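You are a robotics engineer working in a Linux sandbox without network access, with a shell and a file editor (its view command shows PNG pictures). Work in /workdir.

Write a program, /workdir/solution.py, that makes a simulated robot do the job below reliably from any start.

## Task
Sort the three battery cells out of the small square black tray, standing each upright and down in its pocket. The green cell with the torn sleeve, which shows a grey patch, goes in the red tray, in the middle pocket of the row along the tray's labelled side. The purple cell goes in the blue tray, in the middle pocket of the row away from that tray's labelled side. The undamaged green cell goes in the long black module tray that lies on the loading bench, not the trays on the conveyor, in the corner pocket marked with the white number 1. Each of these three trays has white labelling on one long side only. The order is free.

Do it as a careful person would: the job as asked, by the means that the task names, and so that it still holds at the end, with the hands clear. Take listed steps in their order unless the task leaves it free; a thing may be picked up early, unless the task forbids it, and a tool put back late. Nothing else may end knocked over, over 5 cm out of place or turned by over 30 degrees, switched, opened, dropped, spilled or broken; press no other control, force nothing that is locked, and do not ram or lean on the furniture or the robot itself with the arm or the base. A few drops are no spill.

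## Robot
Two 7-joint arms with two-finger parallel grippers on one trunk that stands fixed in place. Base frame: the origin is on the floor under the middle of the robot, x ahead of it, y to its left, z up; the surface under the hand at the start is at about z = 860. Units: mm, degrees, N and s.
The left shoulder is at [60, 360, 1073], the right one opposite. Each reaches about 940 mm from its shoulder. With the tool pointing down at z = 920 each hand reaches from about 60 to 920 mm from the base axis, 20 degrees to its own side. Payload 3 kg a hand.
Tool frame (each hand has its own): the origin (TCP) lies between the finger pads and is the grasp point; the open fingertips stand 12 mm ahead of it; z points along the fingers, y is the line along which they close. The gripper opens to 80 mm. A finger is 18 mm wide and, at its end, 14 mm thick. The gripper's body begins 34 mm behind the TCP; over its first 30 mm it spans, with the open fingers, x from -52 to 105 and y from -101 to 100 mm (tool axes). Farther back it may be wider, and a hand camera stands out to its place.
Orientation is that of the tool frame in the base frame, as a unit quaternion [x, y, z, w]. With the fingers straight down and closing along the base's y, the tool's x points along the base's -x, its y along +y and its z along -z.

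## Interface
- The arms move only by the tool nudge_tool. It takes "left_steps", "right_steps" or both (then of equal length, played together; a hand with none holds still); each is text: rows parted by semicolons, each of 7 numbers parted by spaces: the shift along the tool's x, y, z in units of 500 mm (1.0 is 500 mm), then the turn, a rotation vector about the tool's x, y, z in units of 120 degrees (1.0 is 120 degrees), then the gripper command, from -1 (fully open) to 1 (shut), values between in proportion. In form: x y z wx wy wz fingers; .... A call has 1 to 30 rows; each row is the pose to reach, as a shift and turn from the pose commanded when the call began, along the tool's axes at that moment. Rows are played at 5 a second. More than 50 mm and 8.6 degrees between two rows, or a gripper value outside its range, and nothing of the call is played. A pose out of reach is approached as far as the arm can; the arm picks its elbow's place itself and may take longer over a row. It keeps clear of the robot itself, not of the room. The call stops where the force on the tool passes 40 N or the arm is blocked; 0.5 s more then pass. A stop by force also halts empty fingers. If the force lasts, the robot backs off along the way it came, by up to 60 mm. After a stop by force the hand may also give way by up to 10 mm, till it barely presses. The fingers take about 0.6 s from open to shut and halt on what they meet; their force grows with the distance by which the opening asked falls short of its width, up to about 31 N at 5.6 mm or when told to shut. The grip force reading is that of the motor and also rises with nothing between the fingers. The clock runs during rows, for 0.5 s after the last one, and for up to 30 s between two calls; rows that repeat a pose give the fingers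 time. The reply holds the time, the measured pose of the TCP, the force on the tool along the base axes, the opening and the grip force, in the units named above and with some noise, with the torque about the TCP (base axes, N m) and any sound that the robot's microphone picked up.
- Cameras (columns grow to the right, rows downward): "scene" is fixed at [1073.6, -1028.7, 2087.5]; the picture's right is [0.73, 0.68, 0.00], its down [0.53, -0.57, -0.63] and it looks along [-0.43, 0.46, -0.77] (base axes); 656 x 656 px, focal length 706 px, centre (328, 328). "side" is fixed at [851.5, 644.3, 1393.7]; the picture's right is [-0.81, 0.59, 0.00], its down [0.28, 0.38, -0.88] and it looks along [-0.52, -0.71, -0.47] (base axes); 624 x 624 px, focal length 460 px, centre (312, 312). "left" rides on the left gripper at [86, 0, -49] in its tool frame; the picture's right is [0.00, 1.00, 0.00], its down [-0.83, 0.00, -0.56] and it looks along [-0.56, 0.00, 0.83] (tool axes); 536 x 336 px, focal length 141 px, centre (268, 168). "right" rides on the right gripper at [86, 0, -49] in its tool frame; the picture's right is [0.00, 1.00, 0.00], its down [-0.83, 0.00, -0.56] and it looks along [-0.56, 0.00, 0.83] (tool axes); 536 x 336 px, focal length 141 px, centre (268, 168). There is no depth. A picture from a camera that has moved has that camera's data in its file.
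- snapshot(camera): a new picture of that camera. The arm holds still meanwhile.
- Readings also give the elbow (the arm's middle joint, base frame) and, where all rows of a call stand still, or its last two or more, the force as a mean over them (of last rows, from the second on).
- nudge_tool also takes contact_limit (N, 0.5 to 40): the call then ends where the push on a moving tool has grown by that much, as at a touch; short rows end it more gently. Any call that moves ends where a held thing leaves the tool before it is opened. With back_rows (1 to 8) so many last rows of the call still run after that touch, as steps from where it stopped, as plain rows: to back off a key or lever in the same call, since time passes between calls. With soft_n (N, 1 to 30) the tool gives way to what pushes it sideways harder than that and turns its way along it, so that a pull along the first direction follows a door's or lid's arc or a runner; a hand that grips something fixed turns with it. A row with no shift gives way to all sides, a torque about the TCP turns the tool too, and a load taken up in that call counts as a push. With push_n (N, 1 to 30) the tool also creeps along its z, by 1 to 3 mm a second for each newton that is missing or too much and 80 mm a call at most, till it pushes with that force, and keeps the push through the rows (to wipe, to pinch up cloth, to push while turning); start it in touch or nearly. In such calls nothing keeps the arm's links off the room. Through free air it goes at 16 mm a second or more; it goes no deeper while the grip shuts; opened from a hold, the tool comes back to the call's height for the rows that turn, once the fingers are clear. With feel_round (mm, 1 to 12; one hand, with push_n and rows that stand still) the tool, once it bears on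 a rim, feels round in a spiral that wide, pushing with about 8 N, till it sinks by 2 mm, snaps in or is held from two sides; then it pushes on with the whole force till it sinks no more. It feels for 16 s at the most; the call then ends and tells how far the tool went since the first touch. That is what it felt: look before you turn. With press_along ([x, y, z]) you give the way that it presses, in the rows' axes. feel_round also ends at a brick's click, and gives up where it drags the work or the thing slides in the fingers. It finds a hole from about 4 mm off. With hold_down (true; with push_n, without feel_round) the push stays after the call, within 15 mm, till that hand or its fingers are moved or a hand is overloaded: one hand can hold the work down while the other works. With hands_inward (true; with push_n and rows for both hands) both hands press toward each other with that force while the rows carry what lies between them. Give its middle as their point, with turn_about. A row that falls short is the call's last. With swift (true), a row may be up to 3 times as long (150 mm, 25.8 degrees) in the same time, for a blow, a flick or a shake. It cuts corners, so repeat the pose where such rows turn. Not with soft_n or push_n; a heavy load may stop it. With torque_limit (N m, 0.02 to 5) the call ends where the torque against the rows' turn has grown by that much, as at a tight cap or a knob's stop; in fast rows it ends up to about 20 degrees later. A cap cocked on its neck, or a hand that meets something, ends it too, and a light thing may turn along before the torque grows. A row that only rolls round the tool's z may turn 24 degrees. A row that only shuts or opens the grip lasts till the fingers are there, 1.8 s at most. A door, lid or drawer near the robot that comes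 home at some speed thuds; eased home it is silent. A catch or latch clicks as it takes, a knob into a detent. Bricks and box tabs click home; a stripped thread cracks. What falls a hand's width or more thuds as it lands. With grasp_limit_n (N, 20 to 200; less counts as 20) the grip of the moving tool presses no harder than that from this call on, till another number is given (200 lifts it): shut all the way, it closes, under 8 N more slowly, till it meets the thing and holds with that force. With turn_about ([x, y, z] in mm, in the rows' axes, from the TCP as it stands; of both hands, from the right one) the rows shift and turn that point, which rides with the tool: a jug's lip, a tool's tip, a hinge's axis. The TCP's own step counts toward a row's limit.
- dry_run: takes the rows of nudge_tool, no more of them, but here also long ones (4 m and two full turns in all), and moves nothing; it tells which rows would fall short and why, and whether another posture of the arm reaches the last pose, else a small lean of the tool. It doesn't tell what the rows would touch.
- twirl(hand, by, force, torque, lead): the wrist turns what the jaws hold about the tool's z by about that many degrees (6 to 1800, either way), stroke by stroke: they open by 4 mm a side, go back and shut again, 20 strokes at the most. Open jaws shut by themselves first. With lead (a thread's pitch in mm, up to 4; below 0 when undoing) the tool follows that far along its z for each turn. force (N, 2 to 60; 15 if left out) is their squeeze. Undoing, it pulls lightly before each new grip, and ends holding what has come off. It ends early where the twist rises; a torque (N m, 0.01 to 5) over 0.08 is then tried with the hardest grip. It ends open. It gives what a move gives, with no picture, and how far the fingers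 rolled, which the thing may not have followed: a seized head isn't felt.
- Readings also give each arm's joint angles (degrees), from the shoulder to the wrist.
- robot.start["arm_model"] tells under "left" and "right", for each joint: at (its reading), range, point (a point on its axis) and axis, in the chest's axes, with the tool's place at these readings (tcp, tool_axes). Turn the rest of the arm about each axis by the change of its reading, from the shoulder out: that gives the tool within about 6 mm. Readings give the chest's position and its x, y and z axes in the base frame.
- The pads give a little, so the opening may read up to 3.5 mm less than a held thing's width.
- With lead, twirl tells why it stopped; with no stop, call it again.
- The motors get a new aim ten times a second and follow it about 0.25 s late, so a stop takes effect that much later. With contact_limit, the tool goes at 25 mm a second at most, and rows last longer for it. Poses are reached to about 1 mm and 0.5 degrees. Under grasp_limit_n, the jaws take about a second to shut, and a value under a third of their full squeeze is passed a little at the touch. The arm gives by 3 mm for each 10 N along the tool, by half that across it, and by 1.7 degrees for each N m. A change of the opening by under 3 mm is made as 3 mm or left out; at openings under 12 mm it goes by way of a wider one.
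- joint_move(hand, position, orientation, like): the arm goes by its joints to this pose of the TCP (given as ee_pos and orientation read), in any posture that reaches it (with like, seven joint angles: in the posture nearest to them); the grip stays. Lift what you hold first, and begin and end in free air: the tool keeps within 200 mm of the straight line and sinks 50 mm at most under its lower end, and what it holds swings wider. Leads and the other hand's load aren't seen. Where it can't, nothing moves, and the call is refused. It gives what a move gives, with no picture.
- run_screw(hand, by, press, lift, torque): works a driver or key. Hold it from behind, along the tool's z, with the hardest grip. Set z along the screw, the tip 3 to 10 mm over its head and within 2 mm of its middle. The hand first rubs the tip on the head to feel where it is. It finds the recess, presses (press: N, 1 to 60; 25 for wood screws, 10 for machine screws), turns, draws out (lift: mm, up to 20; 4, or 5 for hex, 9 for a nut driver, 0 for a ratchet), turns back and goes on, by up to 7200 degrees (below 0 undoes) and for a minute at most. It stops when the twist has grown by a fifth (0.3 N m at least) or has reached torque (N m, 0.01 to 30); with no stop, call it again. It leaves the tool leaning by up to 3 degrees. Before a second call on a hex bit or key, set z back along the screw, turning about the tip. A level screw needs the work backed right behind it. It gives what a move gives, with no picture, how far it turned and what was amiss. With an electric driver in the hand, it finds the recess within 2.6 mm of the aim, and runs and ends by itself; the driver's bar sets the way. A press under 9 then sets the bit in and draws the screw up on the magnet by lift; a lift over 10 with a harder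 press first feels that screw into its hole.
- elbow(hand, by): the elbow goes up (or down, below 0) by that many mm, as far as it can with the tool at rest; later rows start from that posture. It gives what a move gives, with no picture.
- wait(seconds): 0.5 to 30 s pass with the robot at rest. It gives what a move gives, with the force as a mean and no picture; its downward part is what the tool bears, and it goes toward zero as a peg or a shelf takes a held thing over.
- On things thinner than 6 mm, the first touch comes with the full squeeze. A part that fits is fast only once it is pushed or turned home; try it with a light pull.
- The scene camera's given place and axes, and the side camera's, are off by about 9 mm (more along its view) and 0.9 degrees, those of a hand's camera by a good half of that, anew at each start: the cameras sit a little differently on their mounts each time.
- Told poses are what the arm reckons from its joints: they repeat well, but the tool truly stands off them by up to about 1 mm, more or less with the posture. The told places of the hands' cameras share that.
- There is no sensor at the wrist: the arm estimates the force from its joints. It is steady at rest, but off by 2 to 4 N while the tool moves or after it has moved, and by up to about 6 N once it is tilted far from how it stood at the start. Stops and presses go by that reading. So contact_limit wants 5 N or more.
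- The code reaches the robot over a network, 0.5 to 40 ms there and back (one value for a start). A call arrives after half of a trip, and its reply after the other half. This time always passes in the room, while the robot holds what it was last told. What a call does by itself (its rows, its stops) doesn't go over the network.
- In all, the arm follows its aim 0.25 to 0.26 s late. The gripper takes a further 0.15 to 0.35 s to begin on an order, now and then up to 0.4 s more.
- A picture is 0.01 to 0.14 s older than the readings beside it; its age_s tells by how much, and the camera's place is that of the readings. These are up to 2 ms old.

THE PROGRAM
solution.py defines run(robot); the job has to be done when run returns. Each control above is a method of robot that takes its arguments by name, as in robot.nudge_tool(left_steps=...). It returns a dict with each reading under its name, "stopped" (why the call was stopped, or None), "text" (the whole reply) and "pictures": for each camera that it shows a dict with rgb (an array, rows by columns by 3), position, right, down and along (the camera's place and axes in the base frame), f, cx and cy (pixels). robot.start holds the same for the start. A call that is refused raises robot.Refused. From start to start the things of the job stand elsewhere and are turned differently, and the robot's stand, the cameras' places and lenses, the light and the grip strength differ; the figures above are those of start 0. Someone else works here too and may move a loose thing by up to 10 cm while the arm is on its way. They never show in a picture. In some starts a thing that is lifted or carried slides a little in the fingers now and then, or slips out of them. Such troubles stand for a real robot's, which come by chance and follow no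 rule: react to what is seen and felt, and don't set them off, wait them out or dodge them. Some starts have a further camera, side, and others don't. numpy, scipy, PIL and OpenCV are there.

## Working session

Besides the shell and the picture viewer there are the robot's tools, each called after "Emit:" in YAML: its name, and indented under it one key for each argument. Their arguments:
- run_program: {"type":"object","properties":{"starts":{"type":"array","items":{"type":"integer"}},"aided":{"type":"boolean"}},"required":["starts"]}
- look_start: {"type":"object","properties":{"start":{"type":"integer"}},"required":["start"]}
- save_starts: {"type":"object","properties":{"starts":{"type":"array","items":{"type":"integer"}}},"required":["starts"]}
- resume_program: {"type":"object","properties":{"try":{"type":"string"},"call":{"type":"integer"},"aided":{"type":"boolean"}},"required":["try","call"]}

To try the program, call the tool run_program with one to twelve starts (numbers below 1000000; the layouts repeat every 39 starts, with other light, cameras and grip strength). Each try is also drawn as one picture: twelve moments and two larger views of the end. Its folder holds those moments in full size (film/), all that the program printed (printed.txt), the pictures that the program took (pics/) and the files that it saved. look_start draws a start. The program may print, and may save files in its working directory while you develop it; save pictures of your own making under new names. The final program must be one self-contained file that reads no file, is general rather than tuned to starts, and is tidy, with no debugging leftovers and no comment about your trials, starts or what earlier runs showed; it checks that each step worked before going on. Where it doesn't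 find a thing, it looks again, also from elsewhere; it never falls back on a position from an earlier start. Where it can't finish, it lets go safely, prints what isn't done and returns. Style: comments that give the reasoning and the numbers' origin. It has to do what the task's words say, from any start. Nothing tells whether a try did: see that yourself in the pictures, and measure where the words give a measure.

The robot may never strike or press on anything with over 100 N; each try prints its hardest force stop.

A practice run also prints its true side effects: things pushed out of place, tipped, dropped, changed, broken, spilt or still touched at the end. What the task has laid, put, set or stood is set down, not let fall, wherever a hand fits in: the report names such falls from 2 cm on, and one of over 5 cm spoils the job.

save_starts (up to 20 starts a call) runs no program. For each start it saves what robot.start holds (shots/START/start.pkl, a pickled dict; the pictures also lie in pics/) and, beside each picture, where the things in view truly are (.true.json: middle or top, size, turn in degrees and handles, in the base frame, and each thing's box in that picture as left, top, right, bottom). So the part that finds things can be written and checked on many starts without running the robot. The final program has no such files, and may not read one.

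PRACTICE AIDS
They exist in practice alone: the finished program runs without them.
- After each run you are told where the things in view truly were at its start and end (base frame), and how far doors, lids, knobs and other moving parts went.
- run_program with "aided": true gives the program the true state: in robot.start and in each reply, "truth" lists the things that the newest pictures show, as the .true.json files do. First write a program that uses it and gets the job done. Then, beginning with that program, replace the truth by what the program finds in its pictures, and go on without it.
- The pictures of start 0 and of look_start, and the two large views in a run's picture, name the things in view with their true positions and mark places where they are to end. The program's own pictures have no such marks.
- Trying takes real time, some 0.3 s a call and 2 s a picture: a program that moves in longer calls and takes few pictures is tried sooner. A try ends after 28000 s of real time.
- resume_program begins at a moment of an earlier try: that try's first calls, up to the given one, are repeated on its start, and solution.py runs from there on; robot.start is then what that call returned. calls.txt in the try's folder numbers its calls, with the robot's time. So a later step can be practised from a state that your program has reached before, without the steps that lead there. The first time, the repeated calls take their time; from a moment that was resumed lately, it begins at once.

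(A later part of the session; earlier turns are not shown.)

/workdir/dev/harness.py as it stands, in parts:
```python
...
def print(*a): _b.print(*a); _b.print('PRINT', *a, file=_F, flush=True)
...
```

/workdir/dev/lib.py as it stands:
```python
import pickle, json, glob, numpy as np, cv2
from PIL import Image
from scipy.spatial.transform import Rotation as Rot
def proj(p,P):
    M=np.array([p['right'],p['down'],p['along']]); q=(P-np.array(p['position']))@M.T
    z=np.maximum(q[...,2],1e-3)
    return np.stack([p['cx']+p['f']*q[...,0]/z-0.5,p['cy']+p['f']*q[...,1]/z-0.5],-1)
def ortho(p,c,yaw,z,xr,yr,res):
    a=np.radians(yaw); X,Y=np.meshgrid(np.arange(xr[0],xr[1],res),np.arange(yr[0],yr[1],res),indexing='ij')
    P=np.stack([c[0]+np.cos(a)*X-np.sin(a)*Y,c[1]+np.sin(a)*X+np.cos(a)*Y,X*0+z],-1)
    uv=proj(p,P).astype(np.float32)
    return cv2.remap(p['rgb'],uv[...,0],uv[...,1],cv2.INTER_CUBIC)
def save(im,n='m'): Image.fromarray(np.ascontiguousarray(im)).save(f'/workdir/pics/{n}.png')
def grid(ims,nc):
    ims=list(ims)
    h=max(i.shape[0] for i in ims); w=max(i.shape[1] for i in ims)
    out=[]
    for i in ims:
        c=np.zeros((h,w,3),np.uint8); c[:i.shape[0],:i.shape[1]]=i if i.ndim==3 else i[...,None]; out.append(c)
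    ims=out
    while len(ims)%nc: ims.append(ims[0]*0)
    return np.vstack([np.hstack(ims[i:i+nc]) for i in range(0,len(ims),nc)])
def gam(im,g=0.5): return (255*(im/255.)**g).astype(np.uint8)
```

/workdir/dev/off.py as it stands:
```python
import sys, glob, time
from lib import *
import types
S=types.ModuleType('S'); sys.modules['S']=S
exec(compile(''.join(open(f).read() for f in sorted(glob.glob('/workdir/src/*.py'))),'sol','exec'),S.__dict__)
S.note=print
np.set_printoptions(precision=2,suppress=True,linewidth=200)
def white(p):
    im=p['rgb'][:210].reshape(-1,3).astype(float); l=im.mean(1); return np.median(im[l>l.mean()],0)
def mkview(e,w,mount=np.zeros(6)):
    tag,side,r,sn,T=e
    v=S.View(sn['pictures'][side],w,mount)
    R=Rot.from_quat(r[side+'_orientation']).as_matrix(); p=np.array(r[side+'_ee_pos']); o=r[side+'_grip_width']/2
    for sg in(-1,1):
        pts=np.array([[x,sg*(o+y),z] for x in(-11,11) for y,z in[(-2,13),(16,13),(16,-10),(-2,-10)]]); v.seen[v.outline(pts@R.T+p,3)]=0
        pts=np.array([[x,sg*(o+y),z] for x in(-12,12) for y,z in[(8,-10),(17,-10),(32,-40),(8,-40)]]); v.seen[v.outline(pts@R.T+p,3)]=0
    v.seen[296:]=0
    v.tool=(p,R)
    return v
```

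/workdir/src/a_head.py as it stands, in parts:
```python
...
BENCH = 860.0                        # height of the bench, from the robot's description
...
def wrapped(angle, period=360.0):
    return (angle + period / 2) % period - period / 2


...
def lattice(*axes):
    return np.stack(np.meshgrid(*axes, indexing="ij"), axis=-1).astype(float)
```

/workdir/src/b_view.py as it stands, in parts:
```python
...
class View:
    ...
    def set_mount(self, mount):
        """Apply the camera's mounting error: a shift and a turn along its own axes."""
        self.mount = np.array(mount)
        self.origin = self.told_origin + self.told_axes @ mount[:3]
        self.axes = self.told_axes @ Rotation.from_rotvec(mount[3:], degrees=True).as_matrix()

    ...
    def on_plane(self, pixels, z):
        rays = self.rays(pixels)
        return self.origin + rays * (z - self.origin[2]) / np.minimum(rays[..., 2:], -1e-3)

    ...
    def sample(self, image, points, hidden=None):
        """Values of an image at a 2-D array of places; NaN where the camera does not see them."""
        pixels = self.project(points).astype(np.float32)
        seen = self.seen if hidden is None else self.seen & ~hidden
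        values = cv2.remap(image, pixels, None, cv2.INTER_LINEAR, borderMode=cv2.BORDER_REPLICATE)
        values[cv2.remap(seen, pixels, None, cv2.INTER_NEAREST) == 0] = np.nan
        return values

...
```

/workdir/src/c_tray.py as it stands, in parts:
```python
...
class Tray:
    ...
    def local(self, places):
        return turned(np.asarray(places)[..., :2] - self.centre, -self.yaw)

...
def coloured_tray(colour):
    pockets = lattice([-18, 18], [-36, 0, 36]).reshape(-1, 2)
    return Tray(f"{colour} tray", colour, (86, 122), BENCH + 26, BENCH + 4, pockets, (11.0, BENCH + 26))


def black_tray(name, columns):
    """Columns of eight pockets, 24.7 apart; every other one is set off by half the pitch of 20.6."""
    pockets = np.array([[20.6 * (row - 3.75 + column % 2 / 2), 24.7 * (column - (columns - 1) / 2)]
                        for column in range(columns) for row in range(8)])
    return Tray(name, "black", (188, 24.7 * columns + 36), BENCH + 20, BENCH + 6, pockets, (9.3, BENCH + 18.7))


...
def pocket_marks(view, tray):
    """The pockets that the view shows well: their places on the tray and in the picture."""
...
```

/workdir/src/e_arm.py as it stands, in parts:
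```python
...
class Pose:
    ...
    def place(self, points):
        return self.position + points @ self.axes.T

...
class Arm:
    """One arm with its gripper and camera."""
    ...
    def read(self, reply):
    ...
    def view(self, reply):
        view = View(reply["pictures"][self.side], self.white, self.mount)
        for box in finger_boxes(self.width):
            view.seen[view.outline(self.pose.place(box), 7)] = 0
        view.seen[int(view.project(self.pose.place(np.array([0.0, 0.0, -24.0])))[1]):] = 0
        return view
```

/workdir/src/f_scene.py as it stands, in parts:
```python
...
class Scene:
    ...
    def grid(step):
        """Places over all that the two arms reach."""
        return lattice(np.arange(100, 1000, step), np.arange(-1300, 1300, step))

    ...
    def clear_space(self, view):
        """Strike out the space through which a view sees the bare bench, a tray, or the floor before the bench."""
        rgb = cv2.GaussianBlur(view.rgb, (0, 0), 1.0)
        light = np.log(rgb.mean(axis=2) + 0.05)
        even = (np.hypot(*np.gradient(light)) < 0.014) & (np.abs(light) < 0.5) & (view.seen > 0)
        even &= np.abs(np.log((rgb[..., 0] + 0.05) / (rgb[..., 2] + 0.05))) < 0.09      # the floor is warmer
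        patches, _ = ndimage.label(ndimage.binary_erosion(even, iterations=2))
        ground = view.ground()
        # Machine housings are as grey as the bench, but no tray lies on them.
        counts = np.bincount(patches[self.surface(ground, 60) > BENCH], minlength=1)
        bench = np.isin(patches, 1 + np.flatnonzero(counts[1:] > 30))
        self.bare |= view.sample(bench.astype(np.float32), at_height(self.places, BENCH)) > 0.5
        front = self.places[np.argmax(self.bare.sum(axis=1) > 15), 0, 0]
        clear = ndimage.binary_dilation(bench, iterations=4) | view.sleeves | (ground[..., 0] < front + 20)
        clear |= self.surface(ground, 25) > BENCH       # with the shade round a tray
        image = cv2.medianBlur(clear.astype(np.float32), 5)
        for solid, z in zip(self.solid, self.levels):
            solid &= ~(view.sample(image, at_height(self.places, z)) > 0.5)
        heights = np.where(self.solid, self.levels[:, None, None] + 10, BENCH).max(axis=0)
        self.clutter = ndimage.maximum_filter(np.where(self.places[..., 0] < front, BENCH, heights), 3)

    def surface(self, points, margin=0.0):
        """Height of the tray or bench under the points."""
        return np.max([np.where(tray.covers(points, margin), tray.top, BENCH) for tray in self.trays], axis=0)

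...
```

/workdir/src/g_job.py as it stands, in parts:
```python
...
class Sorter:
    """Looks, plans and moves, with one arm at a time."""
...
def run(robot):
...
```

```bash
cd /workdir; grep -v TRUE runs/009_start2/dbg.txt | grep -v option | cut -c1-170 | grep -v SNAP | grep -v '^[0-9]* [LR] '; echo; grep -v 'option\|SNAP\|TRUE.*tray' runs/009_start6/dbg.txt | grep -v '^[0-9]* [LR] .* 80.0 [0-9.]* *$' | cut -c1-170
```

```text
    find module tray [ 492. -416.] -6.5 0.84
    find square tray [484. 100.] 0.0 0.84
    find red tray [464. 320.] 59.0 0.76
    find blue tray [736. 220.] 34.0 0.7
    fit_tray red tray 0.13 [6, 6, 6] [ 0.29  3.51  0.29 -0.16 -2.47 -0.71  0.05  0.04  0.03]
    fit_tray red tray 0.13 [6, 6, 6] [ 0.   -0.   -0.01 -0.17 -2.47 -0.7   0.05  0.04  0.03]
    fit_tray square tray 0.6 [42, 42, 42] [ 0.73  7.14 -0.26 -2.98  4.05  3.87  0.25 -0.22 -0.06]
    fit_tray square tray 0.62 [42, 42, 42] [ 0.    0.01  0.   -2.97  4.04  3.9   0.24 -0.23 -0.07]
32 dry left hand would fall short: row 3, 4 (row 3: the arm would meet the other arm; short by 48.0 mm and 11.0 degrees; no clear posture reaches the last pose from he
33 dry left hand would fall short: row 3, 4 (row 3: the arm would meet the other arm; short by 72.0 mm and 16.0 degrees; no clear posture reaches the last pose from he
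34 dry left hand would fall short: row 3, 4 (row 3: the arm would meet the other arm; short by 55.0 mm and 14.0 degrees; no clear posture reaches the last pose from he
35 dry left hand would fall short: row 3, 4 (row 3: the arm would meet the other arm; short by 70.0 mm and 16.0 degrees; no clear posture reaches the last pose from he
36 dry left hand would fall short: row 3, 4 (row 3: the arm would meet the other arm; short by 56.0 mm and 14.0 degrees; no clear posture reaches the last pose from he
37 dry left hand would fall short: row 2, 3 (row 2: the arm would meet the other arm; short by 22.0 mm and 6.0 degrees; no clear posture reaches the last pose from her
38 dry left hand would fall short: row 2, 3 (row 2: the arm would meet the other arm; short by 27.0 mm and 7.0 degrees; no clear posture reaches the last pose from her
39 dry left hand would fall short: row 3, 4 (row 3: the arm would meet the other arm; short by 70.0 mm and 15.0 degrees; no clear posture reaches the last pose from he
    fit_tray square tray 0.73 [41, 42] [ 1.   -0.71 -0.2 ]
    fit_tray square tray 0.71 [40, 42] [ 0.01  0.02 -0.02]
    standing green [0.   0.15 0.63 0.68]
    standing purple [0.08 0.18 0.81 0.88]
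    fit_tray square tray 0.88 [43, 42] [ 2.78  0.83 -0.5 ]
    fit_tray square tray 0.88 [43, 42] [-0.01  0.    0.  ]
    standing green [0.03 0.34 0.64 0.81]
    standing purple [0.   0.08 0.4  0.94]
    fit_tray square tray 0.9 [44, 42] [ 2.74 -0.63 -0.45]
    fit_tray square tray 0.9 [43, 42] [-0.01  0.01 -0.01]
    standing green [0.25 0.26 0.71 0.86]
    standing purple [0.12 0.25 0.77 0.96]
PRINT No cell is sorted: the square tray does not show two green cells and a purple one
    cpu 5.514752988

    TRUE torn battery cell [321.0, 62.0, 898.0] -179.0 0
    TRUE purple battery cell [465.0, 61.0, 898.0] 178.0 0
    TRUE green battery cell [310.0, -62.0, 898.0] 180.0 0
1 L 6 t 1.9 [399.7, 420.5, 1179.8] F [1.2, 0.9, -1.0] w 79.9 0.2  
4 R 9 t 5.2 [400.2, -419.3, 1179.7] F [1.9, 0.7, 0.8] w 79.9 0.0  
    find module tray [ 416. -480.] -16.5 0.84
    find square tray [388.   0.] 0.0 0.69
    find red tray [300. 232.] -1.5 0.77
    find blue tray [404. 212.] -1.0 0.74
8 L 17 t 12.3 [264.6, 250.6, 1089.6] F [0.1, 0.0, -3.0] w 79.9 0.1  
12 L 12 t 16.3 [299.6, 232.5, 1044.7] F [0.5, 0.5, 0.6] w 79.9 0.3  
15 dry left hand would fall short: row 3 (row 3: joint 2, 4 at its end (1 is at the shoulder); short by 15.0 mm and 0.0 degrees; no clear posture reaches the last pose
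17 L 12 t 20.3 [300.4, 231.2, 1090.4] F [-0.6, 1.8, 0.2] w 79.9 0.0  
    fit_tray red tray 0.22 [6, 6, 6] [-0.25 -4.68  0.24 -1.59  1.6   0.03 -0.36 -0.02  0.05]
    fit_tray red tray 0.22 [6, 6, 6] [-0.    0.01  0.01 -1.56  1.61  0.04 -0.36 -0.03  0.04]
21 L 6 t 23.4 [399.6, 420.9, 1179.6] F [0.5, -0.8, 0.0] w 79.9 0.1  
22 R 19 t 27.7 [387.5, 0.0, 1090.3] F [-0.5, -0.1, 0.8] w 79.9 0.1  
26 R 11 t 31.6 [388.1, -0.2, 1089.4] F [0.6, -0.1, 1.5] w 79.9 0.0  
30 R 12 t 35.6 [387.5, -0.0, 1045.2] F [-1.5, -1.4, 0.0] w 79.9 0.0  
    fit_tray square tray 0.48 [42, 42, 42] [-0.21  2.52 -0.34 -0.93  2.32 -3.55  0.1   0.09  0.07]
    fit_tray square tray 0.48 [42, 42, 42] [ 0.04 -0.04  0.01 -0.94  2.46 -3.59  0.12  0.09  0.07]
34 R 5 t 38.7 [387.7, -0.2, 1044.4] F [0.5, 0.4, 0.5] w 79.9 0.0  
38 R 13 t 43.0 [388.0, 0.5, 1005.7] F [-0.3, -1.1, 0.8] w 79.9 0.0  
    fit_tray square tray 0.6 [43, 43] [ 2.53  0.28 -0.45]
    fit_tray square tray 0.59 [43, 43] [-0.    0.   -0.01]
    standing green [0.23 0.3  0.83 0.94]
    standing purple [0.06 0.35 0.38 0.98]
    bare [ 0 11] [[0.   0.   0.    nan  nan  nan  nan  nan  nan  nan  nan  nan  nan  nan  nan  nan  nan  nan  nan  nan  nan  nan  nan  nan  nan  nan  nan  nan  nan  nan 0
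 [ nan  nan  nan  nan  nan  nan  nan  nan  nan  nan  nan  nan  nan  nan  nan  nan  nan  nan  nan  nan  nan  nan  nan 0.3  0.46 0.46 0.5  0.52 0.51 0.5  0.5  0.51 0.52 0.5
41 dry left hand would fall short: row 3, 4 (row 3: joint 2, 4 at its end (1 is at the shoulder); short by 25.0 mm and 0.0 degrees; no clear posture reaches the last p
42 dry left hand would fall short: row 4 (row 4: joint 2, 4 at its end (1 is at the shoulder); short by 8.0 mm and 0.0 degrees; no clear posture reaches the last pose 
43 dry left hand would fall short: row 3, 4 (row 3: the arm would meet the robot's body; short by 46.0 mm and 4.0 degrees; no clear posture reaches the last pose from 
44 dry left hand would fall short: row 4 (row 4: joint 2, 4 at its end (1 is at the shoulder); short by 19.0 mm and 0.0 degrees; no clear posture reaches the last pose
45 dry left hand would fall short: row 3, 4 (row 3: the arm would meet the robot's body; short by 82.0 mm and 12.0 degrees; no clear posture reaches the last pose from
46 dry left hand would fall short: row 3, 4 (row 3: joint 2, 4 at its end (1 is at the shoulder); short by 62.0 mm and 12.0 degrees; no clear posture reaches the last 
47 dry left hand would fall short: row 4 (row 4: joint 2, 4 at its end (1 is at the shoulder); short by 29.0 mm and 0.0 degrees; no clear posture reaches the last pose
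48 dry left hand would fall short: row 4 (row 4: the arm would meet the robot's body; short by 27.0 mm and 0.0 degrees; no clear posture reaches the last pose from her
50 R 15 t 48.8 [400.7, -419.1, 1179.6] F [1.2, -2.1, 1.0] w 79.9 0.0  
51 L 15 t 52.3 [228.1, 146.7, 951.4] F [0.7, 1.5, 1.2] w 79.9 0.0  
    label red tray -1 0.48 100
55 L 8 t 55.6 [321.9, 62.1, 1090.2] F [-0.2, 1.5, -0.8] w 79.9 0.1  
59 L 15 t 60.2 [320.7, 62.7, 1004.6] F [0.2, 0.5, -1.4] w 79.9 0.1  
    fit_tray square tray 0.8 [42, 36] [ 0.94  0.17 -0.05]
    fit_tray square tray 0.78 [42, 36] [-0.  0.  0.]
    cell fit torn green cell [320.58  62.31 900.18] [ 0.05 -0.01  1.  ] 0.78
63 L 8 t 64.2 [320.3, 62.7, 963.4] F [-0.3, 0.3, -0.7] w 79.9 0.0  
    confirm 0.7938498536749198
66 L 2 t 66.6 [320.2, 62.9, 963.1] F [-0.8, 0.9, -0.5] w 43.9 0.3  
67 L 10 t 69.1 [319.6, 62.7, 915.7] F [0.8, -0.5, 0.9] w 43.9 0.1 ['contact_limit'] 
68 L 3 t 70.2 [319.7, 62.7, 910.4] F [-0.9, 1.1, 0.0] w 43.9 0.1 ['contact_limit'] 
69 L 2 t 71.7 [319.6, 62.8, 910.3] F [-0.6, 1.1, 0.6] w 17.6 23.6  
70 L 3 t 72.8 [319.7, 62.3, 939.2] F [0.9, -0.1, -1.0] w 17.6 24.4  
    TRUE torn battery cell [321.0, 61.0, 928.0] -180.0 0
    TRUE torn battery cell [320.0, 61.0, 927.0] -180.0 0
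    held fit 0.39 0.96
    hold [-0.32  0.   44.3 ] [-0.96  0.59 43.6 ] 1.0
74 L 17 t 77.8 [289.1, 230.3, 945.7] F [-0.4, 1.5, -1.4] w 17.6 24.3  
    TRUE torn battery cell [290.0, 229.0, 934.0] -180.0 0
    held fit 0.97 0.96
    hold [-0.32  0.   44.3 ] [-0.9   0.27 42.81] 0.8
    fit_tray red tray 0.22 [3] [1.7  0.29 0.83]
77 L 1 t 79.7 [291.5, 230.8, 934.0] F [-1.0, 1.2, -1.4] w 17.6 24.2  
    TRUE torn battery cell [292.0, 230.0, 922.0] -180.0 0
78 L 15 t 81.0 [291.3, 230.2, 930.3] F [0.1, 1.1, 0.7] w 17.6 24.3 ['contact_limit'] stopped in row 4 (left hand): the force on the tool changed by as much as was asked; 
    TRUE torn battery cell [292.0, 229.0, 919.0] -180.0 0
    touch 22.001161519044445
79 L 12 t 90.7 [287.4, 229.7, 908.3] F [0.0, 2.2, 0.1] w 17.6 24.1 ['push_n', 'feel_round', 'press_along'] stopped in row 12 (left hand): it sank and bears again, or is h
    TRUE torn battery cell [288.0, 229.0, 897.0] -180.0 0
    held fit 1.44 0.54
82 L 2 t 93.1 [287.4, 229.6, 908.3] F [-0.3, 2.5, -0.2] w 43.7 0.0  
    TRUE torn battery cell [288.0, 229.0, 896.0] -180.0 0
83 L 5 t 94.6 [287.7, 230.0, 989.3] F [0.6, -0.7, -0.8] w 43.7 0.1  
84 L 2 t 95.9 [287.7, 229.7, 989.5] F [0.1, 1.7, -1.9] w 79.7 0.0  
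86 L 5 t 97.5 [287.4, 229.6, 1005.4] F [-0.4, -1.4, -0.4] w 79.7 0.1  
90 L 13 t 101.7 [287.7, 229.1, 1005.4] F [-0.9, 0.9, -0.1] w 79.7 0.0  
    fit_tray red tray 0.41 [5, 5] [ 2.6  -1.69  0.7 ]
    fit_tray red tray 0.39 [5, 5] [-0.   -0.   -0.01]
    cell fit torn green cell [289.39 227.13 879.19] [-0.04  0.04  1.  ] 1.47
94 L 2 t 104.1 [293.8, 233.0, 1004.6] F [0.8, 2.1, 0.1] w 79.7 0.0  
98 L 13 t 108.5 [294.2, 232.7, 1005.3] F [1.5, -0.6, 0.2] w 79.7 0.1  
    fit_tray red tray 0.56 [5, 5] [2.3  0.09 0.36]
    fit_tray red tray 0.55 [5, 5] [ 0. -0.  0.]
    cell fit torn green cell [289.31 228.02 892.3 ] [-0.01  0.02  1.  ] 0.79
PRINT The torn green cell stands in its pocket of the red tray.
102 L 12 t 112.8 [317.7, 212.8, 955.1] F [0.2, 2.1, -0.5] w 79.7 0.1  
    label blue tray -1 0.0 100
106 L 8 t 116.1 [464.0, 61.5, 1005.0] F [0.3, 2.8, -0.7] w 79.7 0.0  
110 L 13 t 120.4 [464.4, 61.2, 1004.9] F [-0.5, 0.3, -1.5] w 79.7 0.0  
    fit_tray square tray 0.6 [34, 39] [ 0.76  0.5  -0.99]
    fit_tray square tray 0.62 [34, 39] [-0. -0. -0.]
    cell fit purple cell [464.02  62.28 901.52] [ 0.   -0.01  1.  ] 0.56
114 L 8 t 124.3 [465.0, 62.6, 961.9] F [-0.8, 1.3, -0.2] w 79.7 0.1  
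    confirm 0.9153893425481414
117 L 2 t 126.7 [464.9, 62.5, 962.3] F [-1.1, 1.7, -0.1] w 43.7 0.0  
118 L 10 t 129.2 [464.5, 62.3, 916.2] F [-0.2, -0.1, 0.2] w 43.7 0.0 ['contact_limit'] 
119 L 4 t 130.5 [464.6, 62.1, 910.2] F [-1.0, -0.9, 0.9] w 43.7 0.0 ['contact_limit'] 
120 L 2 t 131.8 [464.5, 62.0, 910.3] F [-1.0, -1.0, 0.9] w 17.6 24.3  
    TRUE purple battery cell [465.0, 62.0, 899.0] 178.0 0
121 L 3 t 132.9 [464.4, 62.4, 939.5] F [-1.4, 0.1, -0.5] w 17.6 23.8  
    TRUE purple battery cell [465.0, 62.0, 928.0] 178.0 1
    held fit 0.39 1.0
    hold [ 0.19  0.   44.3 ] [ 1.09  0.25 43.18] -1.4
    TRUE purple battery cell [464.0, 62.0, 928.0] 178.0 1
125 L 16 t 137.7 [386.1, 211.4, 944.9] F [0.6, 1.0, -0.5] w 17.6 23.6  
    TRUE purple battery cell [386.0, 211.0, 933.0] 178.0 0
    TRUE purple battery cell [387.0, 211.0, 933.0] 178.0 0
    held fit 0.31 1.0
    hold [ 0.19  0.   44.3 ] [ 0.92  0.57 43.22] -1.2
    fit_tray blue tray 0.13 [2] [ 6.06 -2.76  0.5 ]
129 L 11 t 141.6 [385.9, 212.4, 1004.6] F [1.8, 0.7, -0.7] w 17.6 23.9  
    TRUE purple battery cell [386.0, 212.0, 993.0] 145.0 0
133 L 13 t 145.8 [385.6, 212.5, 1005.0] F [-0.4, 1.0, -1.0] w 17.6 24.1  
    TRUE purple battery cell [386.0, 213.0, 993.0] -125.0 0
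    fit_tray blue tray 0.4 [5, 5] [ 0.58 -0.56  0.35]
    fit_tray blue tray 0.38 [5, 5] [-0.01  0.01 -0.04]
137 L 6 t 148.8 [391.9, 210.0, 945.5] F [-0.2, -0.3, -0.9] w 17.6 24.1  
    TRUE purple battery cell [392.0, 210.0, 934.0] -126.0 0
    held fit 0.45 0.98
    hold [ 0.19  0.   44.3 ] [ 0.86  0.99 42.78] -1.1
    fit_tray blue tray 0.11 [3] [-0.08  0.78  0.43]
140 L 1 t 150.6 [391.7, 208.7, 934.0] F [-0.8, 1.2, -1.9] w 17.6 24.2  
    TRUE purple battery cell [392.0, 209.0, 922.0] -126.0 0
141 L 15 t 152.1 [391.8, 208.8, 930.1] F [-0.1, -0.2, 1.6] w 17.6 24.0 ['contact_limit'] stopped in row 5 (left hand): the force on the tool changed by as much as was ask
    TRUE purple battery cell [392.0, 209.0, 918.0] -126.0 0
    touch 21.799997767212858
142 L 12 t 156.4 [390.2, 209.2, 908.0] F [0.5, 1.3, -0.2] w 17.6 23.9 ['push_n', 'feel_round', 'press_along'] stopped in row 12 (left hand): it sank and bears again, or i
    TRUE purple battery cell [391.0, 209.0, 897.0] -126.0 0
    held fit 1.05 0.57
    hold [ 0.19  0.   44.3 ] [ 0.1   0.45 42.41] -0.1
145 L 2 t 158.8 [390.2, 209.1, 908.0] F [0.2, 1.1, -0.8] w 43.7 0.1  
    TRUE purple battery cell [390.0, 209.0, 896.0] -126.0 0
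146 L 5 t 160.3 [390.0, 209.4, 990.7] F [-0.6, 1.3, -1.6] w 43.7 0.1  
147 L 2 t 161.6 [390.0, 209.4, 990.7] F [-0.9, 1.3, -2.3] w 79.7 0.1  
149 L 2 t 162.5 [389.9, 209.4, 1004.0] F [-0.3, 0.9, -1.1] w 79.7 0.1  
153 L 13 t 166.8 [391.0, 208.7, 1005.3] F [-0.9, -0.8, 1.3] w 79.7 0.1  
    fit_tray blue tray 0.43 [4, 4] [-0.24  2.14  0.68]
    fit_tray blue tray 0.48 [4, 4] [ 0.02 -0.01  0.05]
    cell fit purple cell [390.85 209.48 898.21] [-0.02  0.    1.  ] 0.3
PRINT The purple cell stands in its pocket of the blue tray.
157 L 12 t 171.0 [399.3, 420.8, 1179.6] F [-1.6, 0.9, 0.4] w 79.7 0.0  
158 R 8 t 173.9 [291.6, -463.8, 1051.9] F [1.0, -0.9, -0.1] w 79.9 0.1  
    label module tray -1 0.484 245
162 R 13 t 178.4 [307.9, -60.0, 1090.1] F [-0.1, -0.6, -0.6] w 79.9 0.1  
166 R 14 t 182.9 [309.7, -60.7, 1045.5] F [0.4, 0.6, 0.0] w 79.9 0.0  
    fit_tray square tray 0.65 [45, 43] [0.67 1.34 0.05]
    fit_tray square tray 0.64 [45, 43] [-0.   -0.01 -0.01]
    cell fit undamaged green cell [309.78 -61.8  903.2 ] [-0. -0.  1.] 0.37
170 R 11 t 187.4 [310.2, -61.9, 962.7] F [0.6, -1.1, 1.1] w 79.9 0.0  
    confirm 0.4242990854578636
173 R 2 t 189.8 [310.4, -61.8, 962.9] F [1.0, -1.2, 1.0] w 43.9 0.0  
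174 R 10 t 192.3 [310.8, -61.9, 916.4] F [0.8, -0.8, 0.1] w 43.9 0.1 ['contact_limit'] 
175 R 4 t 193.6 [310.1, -61.1, 909.5] F [0.7, -0.2, 0.6] w 43.9 0.1 ['contact_limit'] 
176 R 2 t 195.4 [310.3, -61.1, 909.5] F [0.6, 1.0, 0.5] w 17.6 23.7  
    TRUE green battery cell [310.0, -62.0, 899.0] 180.0 0
177 R 3 t 196.5 [310.1, -61.2, 938.5] F [0.8, -0.8, -0.7] w 17.6 23.9  
    TRUE green battery cell [309.0, -62.0, 928.0] 180.0 0
    TRUE green battery cell [309.0, -62.0, 927.0] 180.0 0
    held fit 0.3 1.0
    hold [ 0.83  0.   43.5 ] [ 0.59  0.03 41.55] -0.2
181 R 22 t 202.5 [429.5, -190.1, 939.1] F [0.1, 0.3, 0.2] w 17.6 23.9  
    TRUE green battery cell [429.0, -190.0, 928.0] 130.0 0
182 R 4 t 203.8 [419.7, -236.1, 938.6] F [0.5, -1.0, -0.1] w 17.6 23.5  
    TRUE green battery cell [418.0, -236.0, 928.0] 120.0 0
    TRUE green battery cell [418.0, -236.0, 927.0] 120.0 0
    held fit 0.23 0.98
    hold [ 0.83  0.   43.5 ] [ 0.72 -0.09 42.54] -0.4
    fit_tray module tray 0.26 [26] [ 2.2  -4.03  0.39]
186 R 10 t 207.5 [418.6, -236.0, 1005.4] F [0.2, -0.6, -0.4] w 17.6 24.6  
    TRUE green battery cell [418.0, -235.0, 994.0] 89.0 0
190 R 22 t 213.7 [417.9, -235.8, 1005.3] F [0.9, 0.9, 0.3] w 17.6 24.4  
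    TRUE green battery cell [417.0, -236.0, 994.0] 179.0 0
    fit_tray module tray 0.68 [50, 49] [ 1.2  -3.93 -0.24]
    fit_tray module tray 0.66 [49, 49] [ 0.02 -0.    0.01]
194 R 22 t 220.4 [419.0, -240.4, 960.2] F [-0.6, -0.2, 0.1] w 17.6 24.9  
    TRUE green battery cell [418.0, -240.0, 949.0] 119.0 0
195 R 2 t 221.3 [419.4, -239.1, 938.4] F [0.2, -0.7, 0.6] w 17.6 23.9  
    TRUE green battery cell [418.0, -239.0, 927.0] 119.0 0
    TRUE green battery cell [418.0, -239.0, 928.0] 119.0 0
    held fit 0.27 0.98
    hold [ 0.83  0.   43.5 ] [ 0.57 -0.35 41.76] -0.2
    fit_tray module tray 0.39 [26] [ 1.73 -0.68  0.14]
198 R 1 t 223.2 [419.4, -240.7, 926.9] F [-0.5, -0.6, 0.0] w 17.6 23.6  
    TRUE green battery cell [418.0, -241.0, 916.0] 119.0 0
199 R 11 t 224.7 [419.7, -240.7, 922.2] F [-0.8, -0.4, 1.1] w 17.6 24.2 ['contact_limit'] stopped in row 5 (right hand): the force on the tool changed by as much as was a
    TRUE green battery cell [419.0, -241.0, 911.0] 119.0 0
    touch 12.699574386960421
200 R 12 t 228.2 [419.8, -240.0, 909.7] F [0.0, 0.3, 1.4] w 17.6 23.5 ['push_n', 'feel_round', 'press_along'] stopped in row 12 (right hand): it sank and bears again, or 
    TRUE green battery cell [419.0, -240.0, 899.0] 119.0 0
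    held fit 0.3 0.67
    hold [ 0.83  0.   43.5 ] [ 0.69 -0.11 42.15] -0.3
203 R 2 t 230.7 [419.7, -240.0, 909.7] F [-0.3, -0.1, 1.1] w 43.7 0.2  
    TRUE green battery cell [418.0, -240.0, 898.0] 120.0 0
204 R 5 t 232.2 [419.8, -240.1, 990.1] F [1.6, -0.5, 0.0] w 43.7 0.0  
205 R 2 t 233.5 [419.8, -240.1, 990.1] F [1.7, -0.6, 0.3] w 79.7 0.0  
207 R 5 t 235.0 [419.5, -239.7, 1004.6] F [1.0, -0.2, 0.4] w 79.7 0.1  
211 R 16 t 239.9 [418.4, -240.2, 1005.6] F [-0.4, 0.4, 0.1] w 79.7 0.1  
    fit_tray module tray 0.33 [57, 2] [ 0.75 -4.69 -0.13]
    fit_tray module tray 0.62 [55, 49] [0.24 0.31 0.02]
    cell fit undamaged green cell [ 418.87 -240.28  900.73] [ 0.03 -0.01  1.  ] 0.31
PRINT The undamaged green cell stands in its pocket of the module tray.
214 R 11 t 244.5 [399.8, -419.8, 1180.4] F [0.8, 0.4, -0.1] w 79.7 0.0  
    cpu 13.065182377000001
```

```bash
cd /workdir/dev && cat >> off.py <<'E'
class _Fake:
    def __init__(s,start): s.start=start
def load(run):
    """-> list of (snapno, side, view, pose, truth)"""
    log=pickle.load(open(glob.glob(f'/workdir/runs/{run}')[0]+'/log.pkl','rb'))
    arms={sd:S.Arm(_Fake(log[0][2]),sd) for sd in('left','right')}
    out=[None]; T={}
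    for name,kw,r in log:
        for t in r.get('truth',[]): T[t['name']]=t
        if 'left_ee_pos' in r:
            for a in arms.values(): a.read(r)
        if name=='snapshot':
            a=arms[kw['camera']]; v=a.view(r); v.side=a.side; v.pose=a.pose; v.T=dict(T); v.raw=r['pictures'][a.side]; v.n=len(out); v.width=a.width; out.append(v)
    return out
def trays(T):
    from dataclasses import replace
    return {k:replace(t,centre=np.array(T[n]['centre'][:2]),yaw=T[n]['yaw']) for k,t,n in [('red',S.coloured_tray('red'),'reject tray'),('blue',S.coloured_tray('blue'),'sample tray'),('module',S.black_tray('m',20),'module tray'),('square',S.black_tray('s',6),'spare tray')]}
E
cat > t7.py <<'E'
from off import *
V=load('009_start6')
print({k:v for k,v in V[3].raw.items() if k!='rgb'})
tr=trays(V[8].T); ims=[]
for i in (6,7,8,10):
    v=V[i]; v.set_mount(np.array([-0.94,2.46,-3.59,0.12,0.09,0.07])); t=tr['square']
    P=S.lattice(np.arange(-100,100,.4),np.arange(-100,100,.4))
    flat=v.sample(v.grey,t.place(P,880))
    im=np.repeat((255*np.clip(np.nan_to_num(flat)/0.6,0,1)**0.7).astype(np.uint8)[...,None],3,2)
    pk,px=S.pocket_marks(v,t); q=t.local(v.on_plane(px,t.rim[1]))
    for a,b in zip(pk,q):
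        a=(a+100)[::-1]*2.5; b=(b+100)[::-1]*2.5
        cv2.circle(im,tuple(a.astype(int)),2,(255,0,0),-1)
        cv2.line(im,tuple(a.astype(int)),tuple((a+8*(b-a)).astype(int)),(0,255,0),1)
    ims.append(im)
save(grid(ims,2))
E
python3 t7.py
```

```text
{'position': array([ 284.1,  334.8, 1139. ]), 'right': array([ 0.97, -0.23,  0.  ]), 'down': array([-0.19, -0.81,  0.56]), 'along': array([-0.12, -0.55, -0.83]), 'f': 141.3, 'cx': 268.0, 'cy': 168.0, 'age_s': 0.032}
```

View /workdir/pics/m.png

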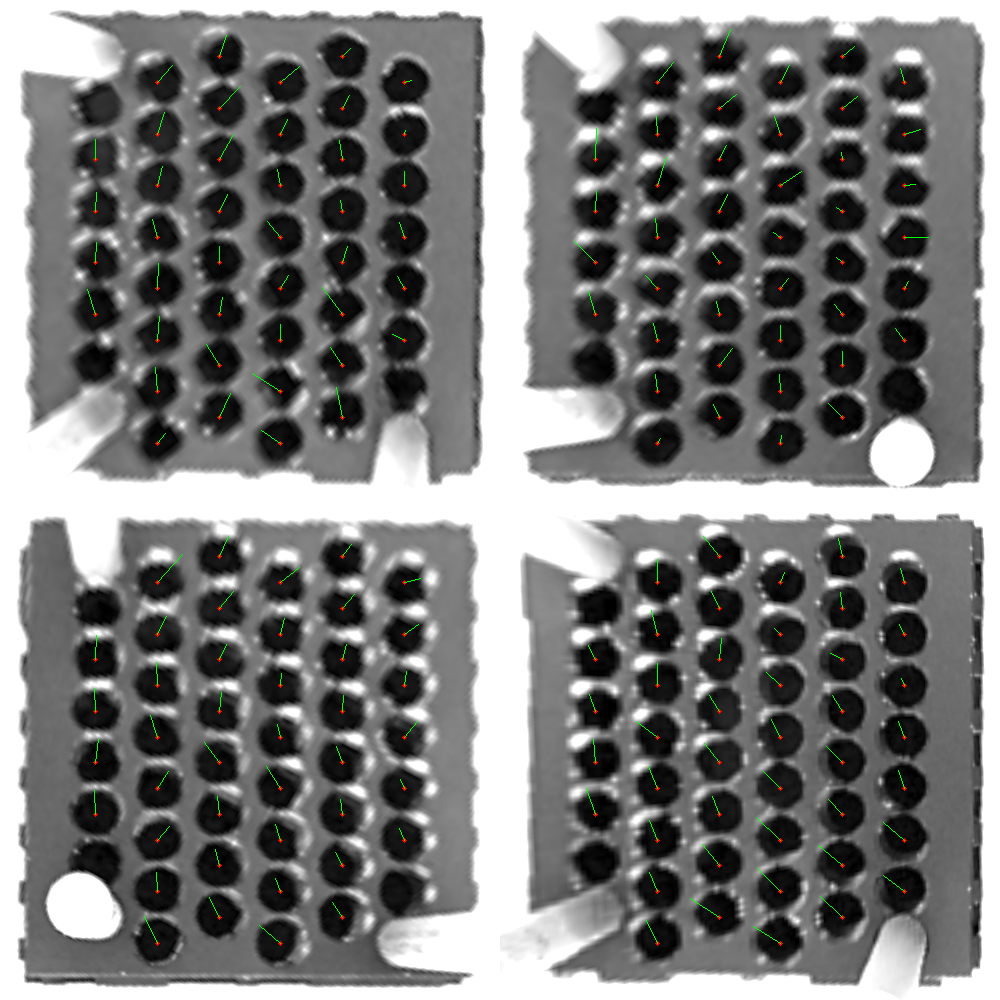

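```bash
cd /workdir/dev && cat > t8.py <<'E'
from off import *
from dataclasses import replace
from scipy.optimize import least_squares
V=load('009_start6')
np.set_printoptions(precision=5); print(V[3].raw['right']); np.set_printoptions(precision=2)
m0=np.array([-1.56,1.61,0.04,-0.36,-0.03,0.04])
M=[]
for v in V[1:]:
    if v.side!='left': continue
    v.set_mount(m0); tr=trays(v.T)
    for k in('red','blue'):
        pk,px=S.pocket_marks(v,tr[k])
        if len(pk)>=2:
            r=tr[k].place(tr[k].local(v.on_plane(px,886)),0)-tr[k].place(pk,0)
            print(v.n,k,v.pose.position,round(S.wrapped(v.pose.yaw)),len(pk),r.mean(0)[:2],r.std(0)[:2],tr[k].centre,tr[k].yaw)
E
python3 t8.py; cat > replay.py <<'E'
from off import *
import sys
class Done(BaseException): pass
class Fake:
    def __init__(s,log,upto): s.log=log; s.i=0; s.start=log[0][2]; s.upto=upto
    def __getattr__(s,name):
        def call(**kw):
            s.i+=1
            if s.i>s.upto or s.i>=len(s.log): raise Done
            assert s.log[s.i][0]==name,(s.i,name,s.log[s.i][0]); return s.log[s.i][2]
        return call
def replay(run,upto):
    log=pickle.load(open(glob.glob(f'/workdir/runs/{run}')[0]+'/log.pkl','rb'))
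    keep=[]; init=S.Sorter.__init__
    def i2(s,r): init(s,r); keep.append(s)
    S.Sorter.__init__=i2; S.note=lambda *a:None
    try: S.run(Fake(log,upto))
    except Done: pass
    S.Sorter.__init__=init
    return keep[0]
def cmap(sc):
    im=cv2.applyColorMap(np.clip((sc.clutter-860)*1.2,0,255).astype(np.uint8),cv2.COLORMAP_TURBO)[...,::-1].copy()
    im[sc.bare&(sc.clutter<=860)]=200; im[(sc.surface(sc.places)>860)&(sc.clutter<=860)]=100
    return cv2.resize(im[::-1,::-1],None,fx=3,fy=3,interpolation=0)
if __name__=='__main__':
    save(grid([cmap(replay(sys.argv[1],int(n)).scene) for n in sys.argv[2:]],1))
E
python3 replay.py 009_start6 7 214
```

```text
[ 0.974  -0.2266  0.0029]
The torn green cell stands in its pocket of the red tray.
The purple cell stands in its pocket of the blue tray.
The undamaged green cell stands in its pocket of the module tray.Traceback (most recent call last):
  File "/workdir/dev/t8.py", line 10, in <module>
    v.set_mount(m0); tr=trays(v.T)
                        ~~~~~^^^^^
  File "/workdir/dev/off.py", line 36, in trays
    return {k:replace(t,centre=np.array(T[n]['centre'][:2]),yaw=T[n]['yaw']) for k,t,n in [('red',S.coloured_tray('red'),'reject tray'),('blue',S.coloured_tray('blue'),'sample tray'),('module',S.black_tray('m',20),'module tray'),('square',S.black_tray('s',6),'spare tray')]}
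                                        ~^^^
KeyError: 'module tray'
```

View /workdir/pics/m.png

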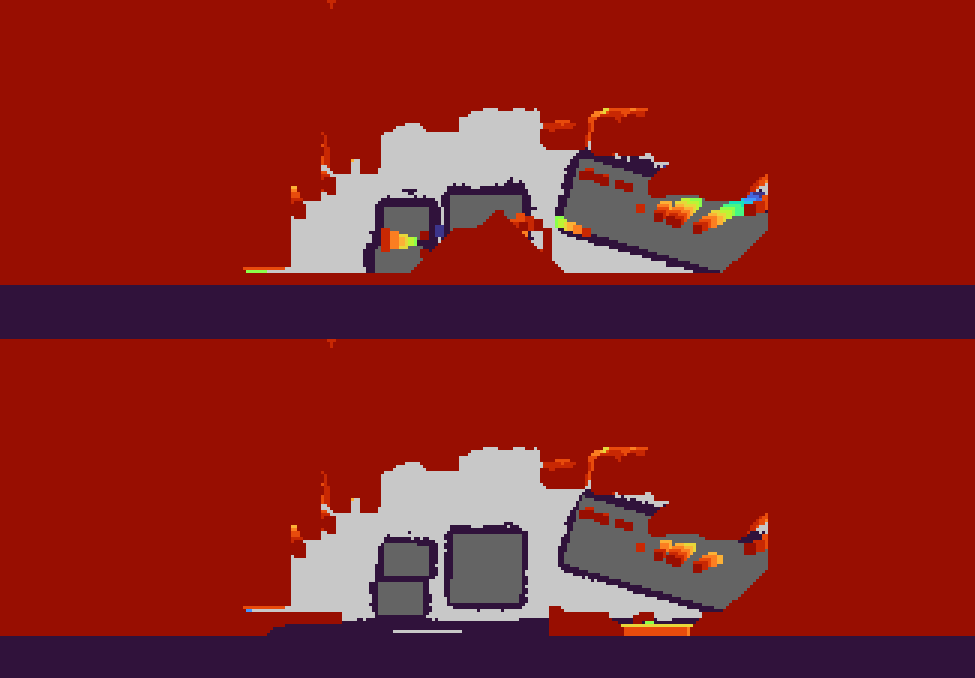

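```bash
cd /workdir/dev && python3 - <<'E'
p='/workdir/src/f_scene.py'; s=open(p).read()
s=s.replace('''        heights = np.where(self.solid, self.levels[:, None, None] + 10, BENCH).max(axis=0)
''','''        heights = BENCH + 15 * np.cumprod(self.solid, axis=0).sum(axis=0)     # nothing floats
''')
open(p,'w').write(s)
E
sed -i 's/for v in V\[1:\]:/for v in V[3:]:/' t8.py; python3 t8.py; python3 - <<'E'
import sys; sys.path.insert(0,'/workdir/dev')
from replay import *
save(grid([cmap(replay(r,6).scene) for r in ('009_start6','009_start2')],1))
E
```

```text
[ 0.974  -0.2266  0.0029]
3 red [ 264.7  250.7 1089.8] -103 6 [ 0.22 -0.12] [0.22 0.13] [307. 230.] 180.0
3 blue [ 264.7  250.7 1089.8] -103 6 [ 0.03 -0.21] [0.34 0.21] [409. 209.] 0.0
4 red [ 299.7  232.5 1044.9] -28 6 [ 0.3  -0.27] [0.16 0.17] [307. 230.] 180.0
4 blue [ 299.7  232.5 1044.9] -28 6 [-0.15 -0.51] [0.21 0.15] [409. 209.] 0.0
5 red [ 300.3  231.1 1090.3] 47 6 [ 0.2  -0.17] [0.12 0.2 ] [307. 230.] 180.0
5 blue [ 300.3  231.1 1090.3] 47 6 [ 0.26 -0.7 ] [0.1  0.24] [409. 209.] 0.0
11 red [228.3 146.5 951.4] -20 2 [ 0.25 -0.14] [0.09 0.14] [307. 230.] 180.0
12 red [ 322.    62.1 1090.3] -4 6 [ 0.39 -0.58] [0.13 0.29] [307. 230.] 180.0
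12 blue [ 322.    62.1 1090.3] -4 6 [-0.17 -1.27] [0.21 0.39] [409. 209.] 0.0
13 blue [ 320.8   62.8 1004.8] -94 2 [ 1.14 -0.7 ] [0.04 0.31] [409. 209.] 0.0
14 blue [320.2  62.9 963.1] -49 5 [ 0.9 -0.5] [0.3  0.23] [409. 209.] 0.0
15 blue [319.5  62.4 938.8] -49 2 [ 0.86 -0.35] [0.1  0.09] [409. 209.] 0.0
16 red [289.1 229.9 945.9] -49 4 [ 1.54 -0.02] [0.3  0.33] [307. 230.] 180.0
17 red [287.4 229.6 908.3] -49 2 [1.35 0.58] [0.06 0.18] [306. 228.] 180.0
18 red [ 287.3  229.5 1005.3] -75 5 [0.75 0.15] [0.19 0.22] [306. 228.] 180.0
18 blue [ 287.3  229.5 1005.3] -75 6 [ 0.45 -0.46] [0.32 0.13] [409. 209.] 0.0
19 red [ 287.7  229.1 1005.4] 15 5 [0.32 0.65] [0.18 0.23] [306. 228.] 180.0
19 blue [ 287.7  229.1 1005.4] 15 5 [ 0.45 -0.24] [0.08 0.13] [409. 209.] 0.0
20 red [ 293.8  232.9 1004.6] 16 5 [-0.01  0.77] [0.26 0.21] [306. 228.] 180.0
20 blue [ 293.8  232.9 1004.6] 16 5 [-0.11 -0.22] [0.15 0.19] [409. 209.] 0.0
21 red [ 293.9  232.5 1004.4] -73 5 [0.65 0.16] [0.3  0.31] [306. 228.] 180.0
21 blue [ 293.9  232.5 1004.4] -73 6 [ 0.48 -0.38] [0.34 0.12] [409. 209.] 0.0
22 red [317.4 213.  955.3] -1 4 [0.68 0.88] [0.05 0.13] [306. 228.] 180.0
22 blue [317.4 213.  955.3] -1 3 [0.46 0.22] [0.06 0.07] [409. 209.] 0.0
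23 red [ 463.9   61.8 1004.8] 9 3 [1.12 0.85] [0.23 0.33] [306. 228.] 180.0
23 blue [ 463.9   61.8 1004.8] 9 6 [0.76 0.02] [0.29 0.43] [409. 209.] 0.0
27 red [386.2 211.5 944.9] -36 3 [1.06 0.81] [0.28 0.36] [306. 228.] 180.0
27 blue [386.2 211.5 944.9] -36 3 [0.91 0.11] [0.65 0.22] [409. 209.] 0.0
28 red [ 385.9  212.4 1004.7] -69 5 [0.28 0.16] [0.13 0.23] [306. 228.] 180.0
28 blue [ 385.9  212.4 1004.7] -69 5 [ 0.72 -0.35] [0.48 0.21] [409. 209.] 0.0
29 red [ 385.6  212.4 1005. ] 20 5 [0.16 1.26] [0.37 0.14] [306. 228.] 180.0
29 blue [ 385.6  212.4 1005. ] 20 5 [0.41 0.25] [0.15 0.21] [409. 209.] 0.0
30 red [391.8 209.9 945.9] 20 5 [0.16 1.63] [0.37 0.3 ] [306. 228.] 180.0
30 blue [391.8 209.9 945.9] 20 3 [0.48 0.75] [0.12 0.16] [409. 209.] 0.0
31 red [390.2 209.1 908. ] 20 3 [0.32 1.85] [0.13 0.3 ] [306. 228.] 180.0
32 red [ 389.9  209.3 1004.1] 20 5 [0.06 1.41] [0.32 0.11] [306. 228.] 180.0
32 blue [ 389.9  209.3 1004.1] 20 4 [0.05 0.64] [0.13 0.36] [409. 209.] 0.0
33 red [ 391.   208.8 1005.3] -69 5 [-0.01  0.43] [0.15 0.22] [306. 228.] 180.0
33 blue [ 391.   208.8 1005.3] -69 4 [0.48 0.  ] [0.35 0.16] [409. 209.] 0.0
```

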